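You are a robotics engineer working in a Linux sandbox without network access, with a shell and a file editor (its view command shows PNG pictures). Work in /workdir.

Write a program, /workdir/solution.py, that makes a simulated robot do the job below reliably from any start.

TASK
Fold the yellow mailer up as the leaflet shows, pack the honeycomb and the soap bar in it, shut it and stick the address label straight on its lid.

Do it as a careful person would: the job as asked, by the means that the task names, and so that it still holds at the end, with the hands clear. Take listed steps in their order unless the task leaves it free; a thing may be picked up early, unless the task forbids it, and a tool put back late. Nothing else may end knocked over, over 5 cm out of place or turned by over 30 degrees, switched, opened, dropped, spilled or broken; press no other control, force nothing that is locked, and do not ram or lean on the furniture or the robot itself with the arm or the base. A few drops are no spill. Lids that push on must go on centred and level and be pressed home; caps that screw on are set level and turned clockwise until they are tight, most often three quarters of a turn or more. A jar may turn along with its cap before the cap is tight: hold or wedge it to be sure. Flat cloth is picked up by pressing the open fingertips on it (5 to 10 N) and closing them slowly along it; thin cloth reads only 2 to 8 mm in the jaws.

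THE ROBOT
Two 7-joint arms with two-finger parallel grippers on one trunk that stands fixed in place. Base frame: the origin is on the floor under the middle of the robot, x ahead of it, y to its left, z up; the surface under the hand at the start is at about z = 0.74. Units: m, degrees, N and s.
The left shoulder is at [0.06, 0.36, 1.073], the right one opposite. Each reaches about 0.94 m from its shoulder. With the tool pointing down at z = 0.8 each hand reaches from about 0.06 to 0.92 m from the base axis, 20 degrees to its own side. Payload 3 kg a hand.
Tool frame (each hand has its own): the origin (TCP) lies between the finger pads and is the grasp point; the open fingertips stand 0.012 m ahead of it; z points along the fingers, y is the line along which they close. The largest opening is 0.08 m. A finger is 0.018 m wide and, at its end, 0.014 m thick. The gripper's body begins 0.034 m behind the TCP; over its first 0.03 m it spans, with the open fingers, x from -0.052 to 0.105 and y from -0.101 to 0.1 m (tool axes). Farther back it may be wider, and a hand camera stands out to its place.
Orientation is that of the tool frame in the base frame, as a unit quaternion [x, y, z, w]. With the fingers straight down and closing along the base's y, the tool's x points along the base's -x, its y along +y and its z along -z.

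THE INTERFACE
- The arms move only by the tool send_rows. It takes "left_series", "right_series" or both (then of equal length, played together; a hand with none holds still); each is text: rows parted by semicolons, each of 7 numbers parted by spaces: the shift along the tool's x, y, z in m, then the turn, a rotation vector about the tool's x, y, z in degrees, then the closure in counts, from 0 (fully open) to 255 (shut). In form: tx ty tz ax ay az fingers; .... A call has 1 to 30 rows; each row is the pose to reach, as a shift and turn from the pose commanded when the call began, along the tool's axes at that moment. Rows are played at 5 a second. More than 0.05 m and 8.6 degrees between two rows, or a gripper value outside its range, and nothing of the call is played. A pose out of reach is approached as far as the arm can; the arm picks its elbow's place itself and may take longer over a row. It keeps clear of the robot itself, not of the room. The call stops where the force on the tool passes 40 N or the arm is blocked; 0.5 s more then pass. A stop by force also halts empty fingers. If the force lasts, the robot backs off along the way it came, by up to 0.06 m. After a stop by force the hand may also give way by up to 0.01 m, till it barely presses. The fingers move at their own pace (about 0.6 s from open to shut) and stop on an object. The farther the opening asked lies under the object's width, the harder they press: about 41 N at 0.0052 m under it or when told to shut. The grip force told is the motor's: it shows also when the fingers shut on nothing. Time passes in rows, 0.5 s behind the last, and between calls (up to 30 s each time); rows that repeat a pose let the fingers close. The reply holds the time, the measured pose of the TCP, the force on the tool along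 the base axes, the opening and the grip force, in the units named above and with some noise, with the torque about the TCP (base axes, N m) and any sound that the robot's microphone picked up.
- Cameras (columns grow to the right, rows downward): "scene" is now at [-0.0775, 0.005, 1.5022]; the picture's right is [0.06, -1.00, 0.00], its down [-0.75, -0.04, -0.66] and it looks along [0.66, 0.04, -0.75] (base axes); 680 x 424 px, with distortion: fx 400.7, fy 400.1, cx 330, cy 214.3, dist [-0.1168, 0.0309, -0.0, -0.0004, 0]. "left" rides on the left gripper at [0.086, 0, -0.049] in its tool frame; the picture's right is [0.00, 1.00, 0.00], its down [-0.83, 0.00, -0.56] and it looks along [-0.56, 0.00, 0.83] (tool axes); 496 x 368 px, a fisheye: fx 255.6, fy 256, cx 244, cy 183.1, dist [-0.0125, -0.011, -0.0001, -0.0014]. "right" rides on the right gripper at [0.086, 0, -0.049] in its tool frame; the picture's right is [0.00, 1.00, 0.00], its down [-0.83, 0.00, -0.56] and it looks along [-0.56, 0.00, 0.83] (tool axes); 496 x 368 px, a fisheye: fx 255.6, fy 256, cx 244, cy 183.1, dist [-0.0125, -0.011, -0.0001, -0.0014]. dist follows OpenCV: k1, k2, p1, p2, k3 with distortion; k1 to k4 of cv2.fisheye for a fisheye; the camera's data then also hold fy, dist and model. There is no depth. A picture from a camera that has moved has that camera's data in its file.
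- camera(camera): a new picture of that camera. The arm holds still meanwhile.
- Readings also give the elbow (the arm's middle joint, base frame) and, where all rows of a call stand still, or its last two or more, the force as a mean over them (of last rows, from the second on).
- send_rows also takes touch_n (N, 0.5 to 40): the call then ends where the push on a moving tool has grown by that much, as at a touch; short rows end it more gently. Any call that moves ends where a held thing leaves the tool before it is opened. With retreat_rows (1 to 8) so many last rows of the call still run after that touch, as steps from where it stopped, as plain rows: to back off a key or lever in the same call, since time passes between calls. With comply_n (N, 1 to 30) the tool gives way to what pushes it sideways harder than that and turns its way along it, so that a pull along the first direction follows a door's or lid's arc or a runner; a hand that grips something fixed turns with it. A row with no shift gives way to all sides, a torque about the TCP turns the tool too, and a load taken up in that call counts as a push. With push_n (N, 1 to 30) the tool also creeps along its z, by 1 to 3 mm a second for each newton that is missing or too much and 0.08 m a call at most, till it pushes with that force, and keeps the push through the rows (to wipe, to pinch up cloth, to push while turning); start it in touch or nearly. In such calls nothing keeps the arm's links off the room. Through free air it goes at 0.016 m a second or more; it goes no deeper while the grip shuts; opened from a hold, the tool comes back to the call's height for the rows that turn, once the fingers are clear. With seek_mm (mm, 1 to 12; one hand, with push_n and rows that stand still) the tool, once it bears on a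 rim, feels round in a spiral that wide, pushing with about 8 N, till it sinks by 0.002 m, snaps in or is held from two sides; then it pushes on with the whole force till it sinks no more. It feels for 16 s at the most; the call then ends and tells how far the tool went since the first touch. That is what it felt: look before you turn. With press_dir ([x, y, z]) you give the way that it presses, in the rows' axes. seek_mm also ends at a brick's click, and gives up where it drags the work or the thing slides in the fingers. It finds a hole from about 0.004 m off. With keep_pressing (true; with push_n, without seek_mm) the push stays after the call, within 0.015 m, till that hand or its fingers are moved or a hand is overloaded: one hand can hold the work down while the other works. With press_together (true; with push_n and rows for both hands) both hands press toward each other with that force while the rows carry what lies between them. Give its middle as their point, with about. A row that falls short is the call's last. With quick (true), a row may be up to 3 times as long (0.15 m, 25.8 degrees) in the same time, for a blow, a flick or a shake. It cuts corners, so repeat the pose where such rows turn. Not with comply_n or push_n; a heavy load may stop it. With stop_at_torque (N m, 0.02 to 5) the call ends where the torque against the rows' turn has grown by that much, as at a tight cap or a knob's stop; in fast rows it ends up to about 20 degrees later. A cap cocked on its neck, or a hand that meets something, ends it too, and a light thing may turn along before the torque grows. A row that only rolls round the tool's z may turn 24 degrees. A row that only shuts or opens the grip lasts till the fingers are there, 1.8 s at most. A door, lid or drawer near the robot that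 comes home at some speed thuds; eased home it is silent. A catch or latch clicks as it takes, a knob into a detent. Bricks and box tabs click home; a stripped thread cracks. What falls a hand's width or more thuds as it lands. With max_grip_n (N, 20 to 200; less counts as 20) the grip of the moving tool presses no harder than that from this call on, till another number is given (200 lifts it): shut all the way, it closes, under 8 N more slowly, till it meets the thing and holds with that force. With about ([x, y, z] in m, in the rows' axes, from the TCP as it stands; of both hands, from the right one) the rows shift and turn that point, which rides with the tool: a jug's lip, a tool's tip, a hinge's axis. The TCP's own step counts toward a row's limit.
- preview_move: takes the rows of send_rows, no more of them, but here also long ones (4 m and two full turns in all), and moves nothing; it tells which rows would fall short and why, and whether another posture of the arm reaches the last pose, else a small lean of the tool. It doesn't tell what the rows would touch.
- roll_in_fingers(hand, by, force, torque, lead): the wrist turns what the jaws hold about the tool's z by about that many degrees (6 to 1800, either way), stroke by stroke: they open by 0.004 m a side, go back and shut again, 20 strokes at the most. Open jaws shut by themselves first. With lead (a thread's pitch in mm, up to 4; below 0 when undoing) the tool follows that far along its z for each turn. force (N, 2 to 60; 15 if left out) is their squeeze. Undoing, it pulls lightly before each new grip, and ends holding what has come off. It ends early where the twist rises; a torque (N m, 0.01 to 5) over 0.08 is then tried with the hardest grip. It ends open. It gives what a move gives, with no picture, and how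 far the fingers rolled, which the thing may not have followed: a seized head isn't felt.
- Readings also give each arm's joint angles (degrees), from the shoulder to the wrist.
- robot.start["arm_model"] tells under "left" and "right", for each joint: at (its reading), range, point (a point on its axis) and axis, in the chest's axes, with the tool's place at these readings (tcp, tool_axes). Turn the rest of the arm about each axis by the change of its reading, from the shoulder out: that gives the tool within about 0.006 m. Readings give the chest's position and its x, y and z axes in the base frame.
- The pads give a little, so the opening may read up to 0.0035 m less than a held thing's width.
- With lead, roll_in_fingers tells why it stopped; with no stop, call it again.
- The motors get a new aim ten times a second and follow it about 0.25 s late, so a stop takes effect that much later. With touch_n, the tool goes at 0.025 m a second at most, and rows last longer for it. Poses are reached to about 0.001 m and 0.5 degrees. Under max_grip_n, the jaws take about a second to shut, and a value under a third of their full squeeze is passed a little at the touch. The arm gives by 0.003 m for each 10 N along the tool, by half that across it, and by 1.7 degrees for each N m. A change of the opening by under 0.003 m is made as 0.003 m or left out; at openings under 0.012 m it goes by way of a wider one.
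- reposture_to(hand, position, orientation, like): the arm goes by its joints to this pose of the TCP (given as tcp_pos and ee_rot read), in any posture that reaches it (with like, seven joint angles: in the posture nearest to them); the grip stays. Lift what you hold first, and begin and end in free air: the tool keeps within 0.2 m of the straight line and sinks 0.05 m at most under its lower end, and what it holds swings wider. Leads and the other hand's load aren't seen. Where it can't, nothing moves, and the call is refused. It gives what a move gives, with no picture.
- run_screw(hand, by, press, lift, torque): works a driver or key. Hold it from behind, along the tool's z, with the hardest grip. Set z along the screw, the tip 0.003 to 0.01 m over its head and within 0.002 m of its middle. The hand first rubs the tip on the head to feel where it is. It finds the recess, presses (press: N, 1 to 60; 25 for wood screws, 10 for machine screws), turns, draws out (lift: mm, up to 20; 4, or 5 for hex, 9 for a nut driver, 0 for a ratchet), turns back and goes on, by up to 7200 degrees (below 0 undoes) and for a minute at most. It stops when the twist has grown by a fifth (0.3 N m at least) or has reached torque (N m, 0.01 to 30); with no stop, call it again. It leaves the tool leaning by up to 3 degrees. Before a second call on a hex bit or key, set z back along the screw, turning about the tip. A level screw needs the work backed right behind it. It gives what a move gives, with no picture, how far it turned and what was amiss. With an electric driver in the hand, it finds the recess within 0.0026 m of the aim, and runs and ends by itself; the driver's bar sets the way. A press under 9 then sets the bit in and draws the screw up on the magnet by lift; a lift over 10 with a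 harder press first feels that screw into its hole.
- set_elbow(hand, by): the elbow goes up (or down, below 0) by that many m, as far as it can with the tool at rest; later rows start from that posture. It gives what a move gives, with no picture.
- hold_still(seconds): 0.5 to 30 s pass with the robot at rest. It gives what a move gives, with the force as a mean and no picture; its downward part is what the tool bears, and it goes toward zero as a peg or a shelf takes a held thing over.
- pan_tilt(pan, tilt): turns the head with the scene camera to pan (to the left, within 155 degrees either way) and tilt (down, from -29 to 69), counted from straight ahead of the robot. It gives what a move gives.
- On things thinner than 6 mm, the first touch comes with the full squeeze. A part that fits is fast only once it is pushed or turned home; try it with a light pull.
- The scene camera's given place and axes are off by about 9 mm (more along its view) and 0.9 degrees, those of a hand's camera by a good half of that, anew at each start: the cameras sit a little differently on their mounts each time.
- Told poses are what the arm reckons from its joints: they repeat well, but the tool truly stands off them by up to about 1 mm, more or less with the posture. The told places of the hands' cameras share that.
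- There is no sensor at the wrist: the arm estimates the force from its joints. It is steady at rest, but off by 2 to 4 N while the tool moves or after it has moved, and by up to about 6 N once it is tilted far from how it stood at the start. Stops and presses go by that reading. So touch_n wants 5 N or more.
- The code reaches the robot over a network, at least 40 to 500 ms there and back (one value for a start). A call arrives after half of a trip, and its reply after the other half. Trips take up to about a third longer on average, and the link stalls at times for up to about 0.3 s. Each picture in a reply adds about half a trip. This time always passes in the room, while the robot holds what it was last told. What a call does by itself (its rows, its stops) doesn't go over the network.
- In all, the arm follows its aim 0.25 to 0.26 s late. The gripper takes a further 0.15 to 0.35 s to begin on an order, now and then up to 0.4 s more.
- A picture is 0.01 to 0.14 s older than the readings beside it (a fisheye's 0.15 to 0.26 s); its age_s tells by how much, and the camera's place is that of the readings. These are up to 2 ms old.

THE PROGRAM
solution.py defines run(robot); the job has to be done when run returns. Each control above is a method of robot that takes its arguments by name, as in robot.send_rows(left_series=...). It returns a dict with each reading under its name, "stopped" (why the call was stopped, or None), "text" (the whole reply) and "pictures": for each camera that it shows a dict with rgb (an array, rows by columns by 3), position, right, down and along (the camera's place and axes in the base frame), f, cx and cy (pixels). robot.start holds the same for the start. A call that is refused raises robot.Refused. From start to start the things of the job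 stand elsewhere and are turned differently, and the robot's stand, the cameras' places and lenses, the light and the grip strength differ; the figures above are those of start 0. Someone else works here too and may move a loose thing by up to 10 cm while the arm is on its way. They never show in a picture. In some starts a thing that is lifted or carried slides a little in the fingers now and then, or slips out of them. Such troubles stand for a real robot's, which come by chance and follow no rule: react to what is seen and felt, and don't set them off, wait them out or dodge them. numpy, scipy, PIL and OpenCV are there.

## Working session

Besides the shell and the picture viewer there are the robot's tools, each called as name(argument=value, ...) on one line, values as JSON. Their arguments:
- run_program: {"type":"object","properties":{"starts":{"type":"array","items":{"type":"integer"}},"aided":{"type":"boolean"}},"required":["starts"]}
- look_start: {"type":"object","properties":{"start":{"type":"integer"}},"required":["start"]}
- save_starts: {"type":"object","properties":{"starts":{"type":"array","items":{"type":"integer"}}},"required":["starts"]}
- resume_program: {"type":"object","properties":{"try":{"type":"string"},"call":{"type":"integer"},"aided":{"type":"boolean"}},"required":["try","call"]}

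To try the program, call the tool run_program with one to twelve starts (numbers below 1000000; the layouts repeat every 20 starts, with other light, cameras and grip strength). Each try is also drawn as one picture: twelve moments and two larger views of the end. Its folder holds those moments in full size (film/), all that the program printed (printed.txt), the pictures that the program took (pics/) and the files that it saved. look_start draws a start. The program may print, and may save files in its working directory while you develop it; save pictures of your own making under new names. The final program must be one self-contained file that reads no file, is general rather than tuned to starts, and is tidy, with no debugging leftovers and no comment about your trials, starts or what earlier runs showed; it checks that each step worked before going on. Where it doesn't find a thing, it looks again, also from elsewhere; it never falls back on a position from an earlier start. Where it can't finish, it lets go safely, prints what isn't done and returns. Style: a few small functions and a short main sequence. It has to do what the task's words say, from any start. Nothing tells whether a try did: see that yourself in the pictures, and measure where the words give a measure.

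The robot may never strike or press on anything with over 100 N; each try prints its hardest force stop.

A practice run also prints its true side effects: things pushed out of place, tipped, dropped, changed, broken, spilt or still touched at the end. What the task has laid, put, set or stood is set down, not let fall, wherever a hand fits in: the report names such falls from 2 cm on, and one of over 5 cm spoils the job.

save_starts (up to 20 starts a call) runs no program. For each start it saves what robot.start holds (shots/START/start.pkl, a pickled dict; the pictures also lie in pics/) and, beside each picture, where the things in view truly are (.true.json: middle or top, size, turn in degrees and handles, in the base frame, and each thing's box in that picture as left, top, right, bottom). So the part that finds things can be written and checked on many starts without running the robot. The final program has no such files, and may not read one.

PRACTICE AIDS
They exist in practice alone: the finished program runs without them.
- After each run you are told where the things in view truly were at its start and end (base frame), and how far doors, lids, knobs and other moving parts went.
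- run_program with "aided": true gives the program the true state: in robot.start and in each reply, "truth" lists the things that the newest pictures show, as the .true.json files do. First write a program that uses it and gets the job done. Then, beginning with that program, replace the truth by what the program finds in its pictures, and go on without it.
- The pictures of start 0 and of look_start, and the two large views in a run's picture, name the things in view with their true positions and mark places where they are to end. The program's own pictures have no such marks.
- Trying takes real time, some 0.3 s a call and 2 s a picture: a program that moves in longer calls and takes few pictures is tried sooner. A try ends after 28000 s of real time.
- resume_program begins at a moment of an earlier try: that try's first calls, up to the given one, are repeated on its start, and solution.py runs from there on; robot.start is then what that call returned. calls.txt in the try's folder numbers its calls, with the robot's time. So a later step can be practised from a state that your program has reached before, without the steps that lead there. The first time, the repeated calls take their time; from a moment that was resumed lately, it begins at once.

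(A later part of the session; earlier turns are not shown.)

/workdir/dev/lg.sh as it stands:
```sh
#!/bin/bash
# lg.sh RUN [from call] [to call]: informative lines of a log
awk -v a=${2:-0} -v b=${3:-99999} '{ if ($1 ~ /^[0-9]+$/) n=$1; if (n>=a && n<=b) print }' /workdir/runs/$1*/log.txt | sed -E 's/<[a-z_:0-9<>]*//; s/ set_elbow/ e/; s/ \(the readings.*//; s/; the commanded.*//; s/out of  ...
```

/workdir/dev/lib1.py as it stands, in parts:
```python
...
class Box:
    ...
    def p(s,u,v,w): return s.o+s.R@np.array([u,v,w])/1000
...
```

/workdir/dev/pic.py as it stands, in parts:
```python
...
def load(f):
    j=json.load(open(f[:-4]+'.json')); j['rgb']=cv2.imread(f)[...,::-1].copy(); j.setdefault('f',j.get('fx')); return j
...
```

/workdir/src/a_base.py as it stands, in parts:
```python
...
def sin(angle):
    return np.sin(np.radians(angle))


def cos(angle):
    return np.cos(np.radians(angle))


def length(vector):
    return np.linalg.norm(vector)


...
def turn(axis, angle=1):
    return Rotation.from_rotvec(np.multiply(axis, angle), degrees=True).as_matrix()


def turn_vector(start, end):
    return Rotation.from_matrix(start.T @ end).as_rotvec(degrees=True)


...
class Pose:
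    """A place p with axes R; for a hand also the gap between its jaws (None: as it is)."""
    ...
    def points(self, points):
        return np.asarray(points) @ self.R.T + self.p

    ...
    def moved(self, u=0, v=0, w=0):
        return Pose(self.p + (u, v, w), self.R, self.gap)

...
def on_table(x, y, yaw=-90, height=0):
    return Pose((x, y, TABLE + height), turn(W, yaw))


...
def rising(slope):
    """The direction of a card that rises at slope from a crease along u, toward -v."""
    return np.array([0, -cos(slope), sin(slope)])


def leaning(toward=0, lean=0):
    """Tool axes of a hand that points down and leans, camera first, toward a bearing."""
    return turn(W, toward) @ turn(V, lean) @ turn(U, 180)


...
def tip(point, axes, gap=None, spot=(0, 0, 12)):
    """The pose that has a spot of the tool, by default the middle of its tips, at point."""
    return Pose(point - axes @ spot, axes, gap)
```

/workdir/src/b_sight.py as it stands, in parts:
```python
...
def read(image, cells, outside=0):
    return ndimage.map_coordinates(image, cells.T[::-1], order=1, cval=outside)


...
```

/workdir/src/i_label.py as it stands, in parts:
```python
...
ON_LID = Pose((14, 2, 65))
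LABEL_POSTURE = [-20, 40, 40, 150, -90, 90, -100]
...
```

View /workdir/runs/084_start0/film.png

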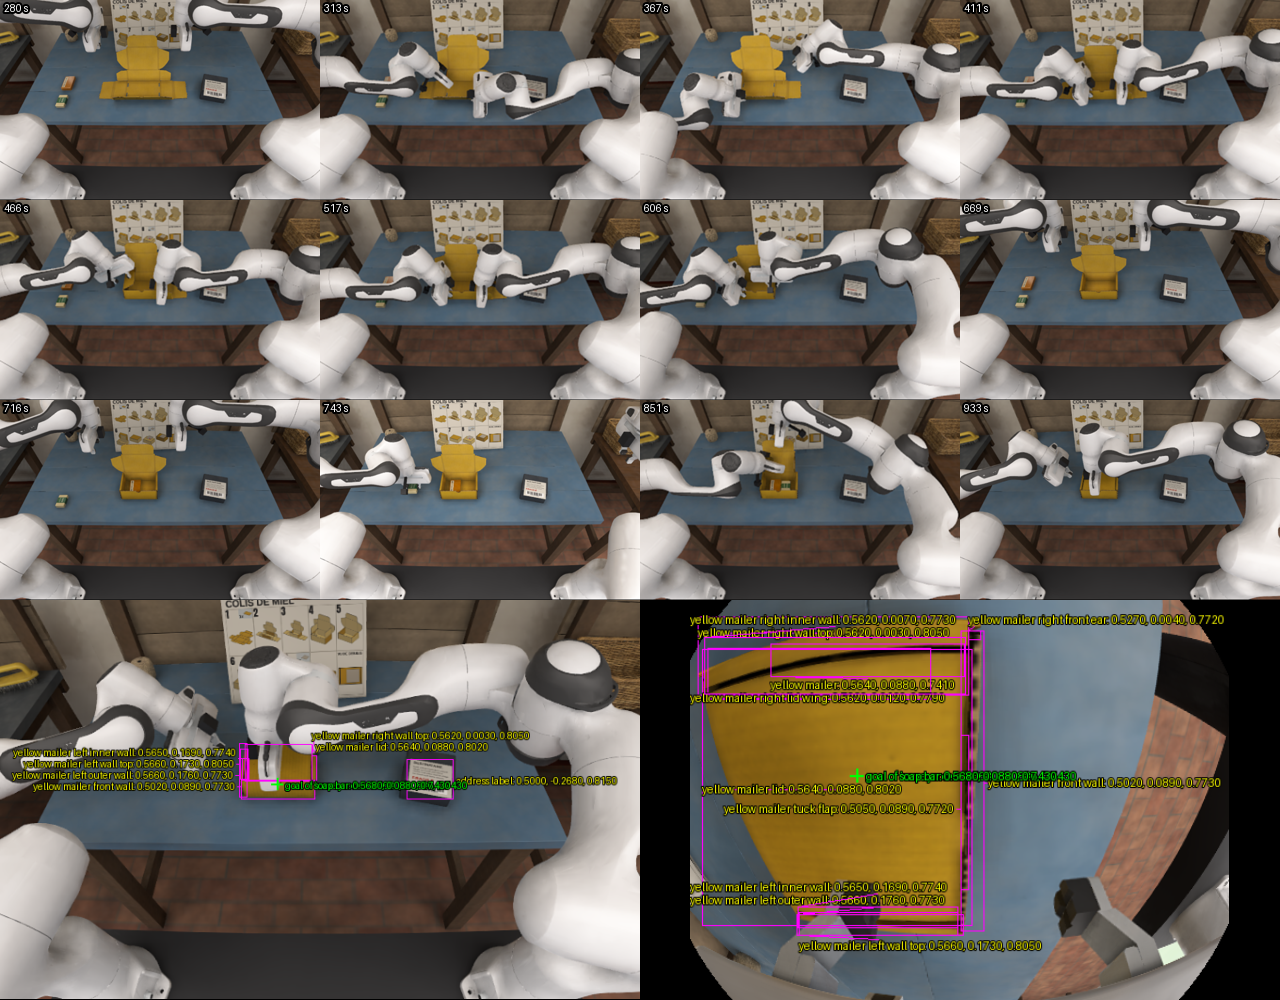

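```bash
cd /workdir
cat dev/kin.py; cat dev/t3.py; cat dev/ed.py; ls shots | head -30; grep -h "out of reach" runs/084_start0/log.txt | cut -c1-330 | head -12
```

```text
exec(open('/workdir/dev/geo.py').read()); exec(open('/workdir/dev/lib2.py').read()); exec(open('/workdir/dev/lib3.py').read())
LO=np.array([r[0] for r in AM['left']['range']]); HI=np.array([r[1] for r in AM['left']['range']])
def rodr(a,t):
    K=np.array([[0,-a[2],a[1]],[a[2],0,-a[0]],[-a[1],a[0],0]]); return np.eye(3)+np.sin(t)*K+(1-np.cos(t))*K@K
ARR={h:[np.array(AM[h][k],float) for k in ('at','point','axis','tcp','tool_axes')] for h in AM if h in('left','right')}
def fk(h,q):
    at_,P,A,tcp,TA=ARR[h]; R=np.eye(3); t=np.zeros(3); T=[]
    for i in range(7):
        ax=R@A[i]; ax=ax/np.linalg.norm(ax); pt=R@P[i]+t; Q=rodr(ax,np.radians(q[i]-at_[i])); R=Q@R; t=Q@(t-pt)+pt; T.append((pt+CH,ax))
    return R@tcp+t+CH,R@TA.T,T
def step_to(h,q,p,R,sw=None,n=30):
    q=np.array(q,float)
    for _ in range(n):
        a,A,T=fk(h,q); e=np.r_[p-a,Rot.from_matrix(R@A.T).as_rotvec()*0.3]
        J=np.array([np.r_[np.cross(ax,a-pt),ax*0.3] for pt,ax in T]).T
        if sw is not None:
            s0=swivel(h,T); g=[(swivel(h,fk(h,q+d*0.1)[2])-s0)/0.1 for d in np.eye(7)]
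            J=np.vstack([J,np.array(g)*0.1]); e=np.r_[e,np.radians(sw-s0)*0.1]
        if np.linalg.norm(e)<2e-4: break
        d=np.degrees(J.T@np.linalg.solve(J@J.T+1e-5*np.eye(len(e)),e)); q=np.clip(q+d*min(1,20/np.abs(d).max()),LO,HI)
    return q,np.linalg.norm(e[:6])*1000
def track(h,q,path):
    out=[]; a,A,_=fk(h,q)
    for w in path:
        p,R=w[:2]; rv=Rot.from_matrix(R@A.T).as_rotvec(); n=int(max(np.linalg.norm(p-a)/0.015,np.linalg.norm(rv)/0.08))+1
        for i in range(1,n+1):
            q,e=step_to(h,q,a+(p-a)*i/n,Rot.from_rotvec(rv*i/n).as_matrix()@A,n=8); out.append(np.r_[q,e])
        a,A=p,R
    return np.array(out)
def seed(h,p,R,sw):
    best=None
    for q0 in ([-30,50,60,125,-50,60,-50],[-100,54,106,140,-54,72,-55],[0,0,0,130,0,60,-90],[0,0,0,130,0,60,40]):
        q,e=step_to(h,q0,p,R,sw,60); e+=abs(swivel(h,fk(h,q)[2])-sw)+(50 if q[5]<0 else 0)
        if best is None or e<best[1]: best=(q,e)
        if e<2: break
    return best
def study(name,h,path,sws=(-20,0,20,40,60,75,90)):
    s='%-14s'%name
    for sw in sws:
        q,e=seed(h,*path[0][:2],sw)
        if e>5: s+=' | %3d: ---------- '%sw; continue
        Q=track(h,q,path); m=np.minimum(Q[:,:7]-LO,HI-Q[:,:7]).min(0); m[5]=99
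        s+=' | %3d: %3.0f j%d%3.0f%s>%3.0f'%(sw,Q[:,5].min(),m.argmin()+1,m.min(),'!' if Q[:,7].max()>2 else ' ',swivel(h,fk(h,Q[-1,:7])[2]))
    print(s)
import json,glob,numpy as np
for i in range(20):
    T={}
    for f in glob.glob('shots/%d/pics/*.true.json'%i):
        T.update({t['name']:t for t in json.load(open(f))['things']})
    print(i,*['%s %d,%d,%d'%(n[:1] if n[0]!='y' else 'M',T[n]['centre'][0]*1000,T[n]['centre'][1]*1000,T[n]['yaw']) for n in ('yellow mailer','honeycomb','soap bar','address label') if n in T], [ (n,T[n].get('centre')) for n in T if 'mailer' not in n and n not in ('honeycomb','soap bar','address label')])
def sub(f,old,new):
    p='/workdir/src/'+f+'.py'; s=open(p).read(); assert s.count(old)==1,(f,s.count(old),old[:60]); open(p,'w').write(s.replace(old,new))
def fn(f,name,new):
    """replace a top-level function (or a method if new is indented)"""
    import re
    p='/workdir/src/'+f+'.py'; s=open(p).read(); ind='    ' if new.startswith('    ') else ''
    m=re.search(r'^%sdef %s\(.*?\n(?=\n+%s[^ \n]|\n+[^ \n]|\n*\Z)'%(ind,name,ind),s,re.S|re.M); assert m,name
    t=s[:m.start()]+new.strip('\n')+'\n'+s[m.end():] if new.strip() else s[:m.start()]+s[m.end():].lstrip('\n')
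    open(p,'w').write(t)
0
1
10
11
12
13
14
15
16
17
18
19
2
3
4
5
6
7
8
9
452 set_elbow hold_tuck:1063 lq(-37,98,113,94,-81,105,-30) ! left hand out of reach, approached as far as the arm can: row 1
479 set_elbow hold_tuck:1063 rq(-0,97,122,64,-99,111,-27) ! right hand out of reach, approached as far as the arm can: row 1
520 set_elbow shut_lid:1103 rq(10,98,129,55,-107,124,-28) ! right hand out of reach, approached as far as the arm can: row 1
```

```bash
cd /workdir && W=250 NOQ=1 dev/lg.sh 084_start0 301 392; grep -n "def swivel" -A8 dev/geo.py; grep -n "^AM\|^CH" dev/geo.py
```

```text
STEP 7 301 t508 real587
302  grip_front_wall:883 lo=36.5
306  grip_front_wall:886 llag(-0,-2,-1) lo=2.9 box(1,-1,2,-1,0)
307  right_ear:1014 llag(0,-0,-1) rlag(-1,-1,1) ro=76.6 F=90 box(-1,-0,2,-0,0)
310  fold_flap:875 ro=0.0
312  fold_flap:877 rfe=153
315  fold_flap:879 rfe=90
STEP 8 316 t546 real702
319  lift_side:914 box(-1,5,24,0,21)
320  lift_side:914 box(-1,7,27,0,24)
323  lift_side:916 Ro=58 Rt=8 Ri=7 box(-1,0,2,1,0)
326  lift_side:916 Ro=81 Rt=6 Ri=5
329  lift_side:918 Ro=43 Rt=1 Ri=1
331  roll_in:971 ro=60.3
339  roll_in:972 Ro=90 Rt=41 Ri=14
341  roll_in:974 ro=54.2 Rt=73 Ri=12
343  roll_in:974 ro=46.4 Rt=99
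345  roll_in:974 ro=29.8 Ri=47
346  roll_in:974 ro=19.1 Ri=64 ! stopped in row 4 (right hand): the held thing left the tool
347  roll_in:974 ro=21.6 Ri=62
348  roll_in:974 llag(-2,-0,-1) rlag(-4,-1,4) Rt=97 Ri=64 box(1,0,1,0,0)
350 wait press_home:989 Rt=94 Ri=68
351  press_home:990 ro=19.7 Ri=71
352 e press_home:990 Rt=90 Ri=73
353  press_home:991 rlag(-4,-1,6)
355  press_home:991 rlag(-4,-1,9) Rt=88 Ri=76
356 wait press_home:991 Rt=82 Ri=84
357  press_home:993 ro=16.4 Rt=78 Ri=90
358  press_home:994 rlag(-0,0,9) ro=22.3 Rt=80 Ri=100
359  press_home:988 rlag(-0,-0,-1) ro=9.5 Rt=82 ! heard: click, click
360  press_home:989 Ri=97
363  press_home:989 rlag(-0,0,2)
367  press_home:991 rlag(-1,0,4) Rt=84 box(-1,0,2,0,0)
368  press_home:991 Rt=90 Ri=90
369  press_home:991 rlag(-1,0,7)
371  press_home:991 rlag(-1,1,10)
373  press_home:994 ro=21.6
375  press_home:998 rlag(-2,1,12)
377  press_home:999 rlag(-1,-0,-1) ro=30.7
378  press_home:1000 rlag(-2,-0,1)
380  close_right_side:1023 box(-16,0,2,0,0)
382  leave_front_wall:891 llag(0,-0,-0) lo=33.0
STEP 9 383 t665 real1064
385  look:659 rlag(-3,-1,1)
  sight 3 560.1,88.8,-90.3 err 0.1,-0.2 -0.3 7 share 0.80
392  rest:567 box(-0,-0,1,0,0)
17:def swivel(h,T):
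18-    S=T[1][0].copy(); S=T[0][0]+T[0][1]*((T[1][0]-T[0][0])@T[0][1])
19-    t=np.linalg.lstsq(np.c_[T[4][1],-T[5][1]],T[5][0]-T[4][0],rcond=None)[0]; W=T[4][0]+T[4][1]*t[0]
20-    d=unit(W-S); n=T[3][1]; out=unit(np.cross([0,0,1],d))*(1 if h=='left' else -1); up=unit(np.array([0,0,1])-d*d[2])
21-    e=unit(np.cross(n,d)); e=e*np.sign(e@(T[3][0]-S-n*(n@(T[3][0]-S))))
22-    return np.degrees(np.arctan2(e@out,e@up))
23-def ik(h,p,R,q0=None):
24-    J=joints(h); lo=np.array([j['range'][0] for j in J]); hi=np.array([j['range'][1] for j in J])
25-    def f(q):
6:AM=pickle.load(open('/workdir/shots/0/start.pkl','rb'))['arm_model']
7:CH=np.array([0,0,1.073])
```

```bash
cd /workdir && cat > dev/k2.py <<'E'
"""offline IK on src poses (mm)"""
import pickle,glob,json,numpy as np
from scipy.spatial.transform import Rotation as Rot
exec(''.join(open(f).read() for f in sorted(glob.glob('/workdir/src/[a-i]_*.py'))))
AM=pickle.load(open('/workdir/shots/0/start.pkl','rb'))['arm_model']; CH=np.array([0,0,1.073])
LO,HI=np.array(AM['left']['range']).T
ARR={h:[np.array(AM[h][k],float) for k in ('at','point','axis','tcp','tool_axes')] for h in ('left','right')}
def rodr(a,t):
    K=np.array([[0,-a[2],a[1]],[a[2],0,-a[0]],[-a[1],a[0],0]]); return np.eye(3)+np.sin(t)*K+(1-np.cos(t))*K@K
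def fk(h,q):
    at_,P,A,tcp,TA=ARR[h]; R=np.eye(3); t=np.zeros(3); T=[]
    for i in range(7):
        ax=R@A[i]; ax=ax/np.linalg.norm(ax); pt=R@P[i]+t; Q=rodr(ax,np.radians(q[i]-at_[i])); R=Q@R; t=Q@(t-pt)+pt; T.append((pt+CH,ax))
    return R@tcp+t+CH,R@TA.T,T
def ik(h,q,P,n=30):
    q=np.array(q,float); p,R=P.p/1000,P.R
    for _ in range(n):
        a,A,T=fk(h,q); e=np.r_[p-a,Rot.from_matrix(R@A.T).as_rotvec()*0.3]
        if np.linalg.norm(e)<2e-4: break
        J=np.array([np.r_[np.cross(ax,a-pt),ax*0.3] for pt,ax in T]).T
        for _ in range(3):
            d=np.degrees(J.T@np.linalg.solve(J@J.T+1e-5*np.eye(6),e)); bad=((q>=HI)&(d>0))|((q<=LO)&(d<0))
            if not bad.any(): break
            J[:,bad]=0
        q=np.clip(q+d*min(1,20/max(1e-9,np.abs(d).max())),LO,HI)
    return q,np.linalg.norm(e)*1000
def track(h,q,path):
    out=[]; a=path[0]
    for b in path:
        rv=turn_vector(a.R,b.R); n=int(max(length(b.p-a.p)/25,length(rv)/8))+1
        for i in range(1,n+1):
            q,e=ik(h,q,Pose(a.p+(b.p-a.p)*i/n,a.R@turn(rv,i/n)),8); out.append(np.r_[q,e,1000*fk(h,q)[2][3][0]])
        a=b
    return np.array(out)
def judge(h,like,path):
    q,e=ik(h,like,path[0],60)
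    if e>2: return -99,'--'
    Q=track(h,q,path); m=np.minimum(Q[:,:7]-LO,HI-Q[:,:7]).min(0); m[5]=min(m[5],Q[:,5].min()); err=Q[:,7].max()
    return (m.min() if err<1.5 else -err),'j%d%3.0f%s ez%.0f'%(m.argmin()+1,m.min(),'!%.0f'%err if err>1.5 else '',Q[:,10].min())
def layouts():
    for i in range(20):
        T={}
        for f in glob.glob('/workdir/shots/%d/pics/*.true.json'%i): T.update({t['name']:t for t in json.load(open(f))['things']})
        yield i,T
E
cat > dev/t5.py <<'E'
exec(open('/workdir/dev/k2.py').read())
import sys
def lg(lean):
    return lambda slope=45,out=20: tip((-35,-16.7,0)+out*rising(slope),turn(U,90-slope)@leaning(180,lean))
for i,T in layouts():
    t=T['address label']; L=on_table(t['centre'][0]*1000,t['centre'][1]*1000,t['yaw'],75)
    lid=on_table(560,max(0,L.p[1]+80+270))*ON_LID
    s='%2d %4.0f %4.0f %4.0f d%4.0f'%(i,*L.p[:2],t['yaw']+90,length(L.points((-35,-17,0))[:2]-(60,360)))
    for h,lean,likes in (('right',10,[LABEL_POSTURE]),('left',10,[[-40,50,40,90,-40,90,-40]]),('left',25,[[-40,50,40,90,-40,90,-40]])):
        g=lg(lean)
        path=[L*p for p in (g().moved(0,-30,130),g().moved(0,-33,-14),g(),g(90),g(80).moved(0,30,110))]+[lid*p for p in (g(80).moved(0,56,110),g(80).moved(0,56,75),g(),g().moved(0,-60,100))]
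        s+=' | %-18s'%max(judge(h,l,path) for l in likes)[1]
    print(s)
E
time python3 dev/t5.py; python3 - <<'E'
import pickle
AM=pickle.load(open('/workdir/shots/0/start.pkl','rb'))['arm_model']
for h in('left','right'): print(h,AM[h]['at'],AM[h]['axis'][:2],AM[h]['range'])
E
```

```text
 0  500 -268  -14 d 731 | j7  4 ez1227       | j6 14 ez1174       | j6-33!126 ez1183  
 1  682 -403   36 d 949 | j6-33!126 ez1147   | --                 | --                
 2  599 -350   12 d 853 | j5  0!233 ez1176   | j6-31!13 ez1002    | j5 11 ez1086      
 3  457 -348   22 d 775 | j5  0!105 ez1084   | j6 28 ez1144       | j5 11 ez1159      
 4  507 -296   17 d 755 | j5  0!84 ez1057    | j6 20 ez1157       | j5  7 ez1167      
 5  639 -449   21 d 957 | j6 -3!244 ez1160   | --                 | --                
 6  326 -258   27 d 639 | --                 | j6-33!38 ez1202    | j7  0 ez1243      
 7  557 -382  -19 d 859 | j7  0 ez1252       | j2  0!334 ez991    | j6-33!78 ez1042   
 8  349 -254  -30 d 645 | j7  0 ez1246       | j6-33!82 ez1228    | j6-33!69 ez1240   
 9  436 -268  -29 d 700 | j7 10 ez1227       | j6  8 ez1199       | j6-33!90 ez1245   
10  512 -283   21 d 748 | j1  0!125 ez1015   | j6 17 ez1163       | j5  7 ez1174      
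11  332 -375  -18 d 746 | --                 | j6-33 ez1186       | j6-21!208 ez1193  
12  474 -296   25 d 739 | j1  0!125 ez1015   | j6 21 ez1170       | j5  8 ez1183      
13  493 -393   17 d 831 | j5  0!142 ez1160   | j2 19 ez1086       | j5 11 ez1113      
14  473 -295   -8 d 737 | j7  0 ez1244       | j6 17 ez1168       | j6-33!89 ez1176   
15  531 -333   31 d 802 | j6 -0!108 ez1137   | j2 24 ez1091       | j5 10 ez1145      
16  454 -393    6 d 811 | j2  0!62 ez1044    | j2 23 ez1108       | j6 10 ez1125      
17  499 -347   32 d 797 | j6-33!126 ez1145   | j2 21 ez1075       | j5 11 ez1141      
18  498 -377  -10 d 820 | j7  0 ez1248       | j2 20 ez1091       | j6 -1 ez1111      
19  481 -283  -39 d 742 | j7 12 ez1223       | j6  3 ez1175       | j6-33!101 ez1143  
left [1.18, -7.46, 0.82, 140.43, 0.13, 47.04, 1.76] [[0.0, 0.0, -1.0], [0.0206, 0.9998, 0.0]] [[-164.0, 164.0], [-99.0, 99.0], [-164.0, 164.0], [6.0, 174.0], [-164.0, 164.0], [-33.0, 179.0], [-209.0, 119.0]]
right [31.18, -14.49, 9.63, 135.48, 2.85, 58.85, 39.07] [[0.0, 0.0, 1.0], [-0.5178, 0.8555, 0.0]] [[-164.0, 164.0], [-99.0, 99.0], [-164.0, 164.0], [6.0, 174.0], [-164.0, 164.0], [-33.0, 179.0], [-209.0, 119.0]]
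real	0m3.352s
user	0m3.420s
sys	0m0.052s
```

```bash
cd /workdir && cat > dev/t5.py <<'E'
exec(open('/workdir/dev/k2.py').read())
import sys
def lg(toward,lean):
    return lambda slope=45,out=20: tip((-35,-16.7,0)+out*rising(slope),turn(U,90-slope)@leaning(toward,lean))
SEEDS=[[-70,85,90,135,-60,60,-40],[-40,60,60,110,-50,80,-40],[-10,80,90,70,-90,90,-30],[-20,40,40,150,-90,90,-100],[0,10,0,130,0,90,-45]]
for i,T in layouts():
    t=T['address label']; L=on_table(t['centre'][0]*1000,t['centre'][1]*1000,t['yaw'],75)
    lid=on_table(560,max(0,L.p[1]+80+270))*ON_LID
    s='%2d %4.0f %4.0f %4.0f d%4.0f'%(i,*L.p[:2],t['yaw']+90,length(L.points((-35,-17,0))[:2]-(60,360)))
    for h,toward,lean in (('right',0,10),('right',0,-15),('left',180,10)):
        g=lg(toward,lean)
        path=[L*p for p in (g().moved(0,-30,130),g().moved(0,-33,-14),g(),g(90),g(80).moved(0,30,110))]+[lid*p for p in (g(80).moved(0,56,110),g(80).moved(0,56,75),g(),g().moved(0,-60,100))]
        R=[judge(h,l,path)+(k,) for k,l in enumerate(SEEDS)]
        s+=' | %-18s s%d %s'%(*max(R)[1:],''.join('+' if r[0]>8 else '.' for r in R))
    print(s)
E
time python3 dev/t5.py
```

```text
 0  500 -268  -14 d 731 | j6  8 ez1257       s1 .+... | j4 16 ez1204       s0 +.+.+ | j5 23 ez1150       s1 ++++.
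 1  682 -403   36 d 949 | j2 18 ez1089       s1 .+... | j6 11 ez1140       s1 .+... | --                 s4 .....
 2  599 -350   12 d 853 | j6 11 ez1142       s1 ++... | j5 15 ez1257       s1 +++.. | j6-31!19 ez1053    s3 .....
 3  457 -348   22 d 775 | j6-19 ez1098       s2 ..... | j4  0!26 ez1188    s2 ..... | j2 27 ez1134       s1 ++.++
 4  507 -296   17 d 755 | j4  9 ez1146       s1 .+... | j4  4 ez1174       s1 ..... | j4 26 ez1144       s1 ++.+.
 5  639 -449   21 d 957 | j6  5 ez1153       s1 ..... | j2 15 ez1076       s0 ++... | --                 s4 .....
 6  326 -258   27 d 639 | --                 s4 ..... | --                 s4 ..... | j5 22 ez1216       s4 +++++
 7  557 -382  -19 d 859 | j5 12 ez1191       s0 +++.. | j4 19 ez1284       s4 +.+.+ | j6-31!31 ez1006    s3 .....
 8  349 -254  -30 d 645 | --                 s4 ..... | j4 14 ez1153       s2 +++.. | j4 19 ez1138       s0 +++..
 9  436 -268  -29 d 700 | j4  4 ez1229       s0 ..... | j4 19 ez1152       s2 +++++ | j4 20 ez1121       s0 +++..
10  512 -283   21 d 748 | j4 10 ez1135       s1 .+... | j4  5 ez1232       s1 ..... | j4 25 ez1151       s1 ++.+.
11  332 -375  -18 d 746 | --                 s4 ..... | --                 s4 ..... | j2 28 ez1140       s1 ++.++
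12  474 -296   25 d 739 | j4  1 ez1113       s1 ..... | j5  0 ez1174       s4 ..... | j4 26 ez1159       s1 +++++
13  493 -393   17 d 831 | j4  2 ez1115       s1 ..... | j5  0!6 ez1126     s1 ..... | j2 20 ez1087       s3 ++.++
14  473 -295   -8 d 737 | j6  2 ez1276       s1 ..... | j4  6 ez1226       s1 ..... | j5 26 ez1147       s1 ++++.
15  531 -333   31 d 802 | j6  9 ez1122       s1 .+... | j5  5 ez1094       s0 ..... | j2 24 ez1091       s3 ++.++
16  454 -393    6 d 811 | j4  0 ez1144       s0 ..... | j4  1 ez1300       s4 ..... | j2 24 ez1111       s3 ++.++
17  499 -347   32 d 797 | j4  4 ez1127       s1 ..... | j4  1 ez1104       s0 ..... | j2 22 ez1075       s3 ++.++
18  498 -377  -10 d 820 | j4  2 ez1153       s0 ..... | j4  6 ez1261       s4 ..... | j2 21 ez1093       s3 ++.+.
19  481 -283  -39 d 742 | j4 14 ez1213       s0 +.+.. | j4 28 ez1210       s0 +.+++ | j2 19 ez1104       s0 ++...
real	0m12.114s
user	0m12.280s
sys	0m0.028s
```

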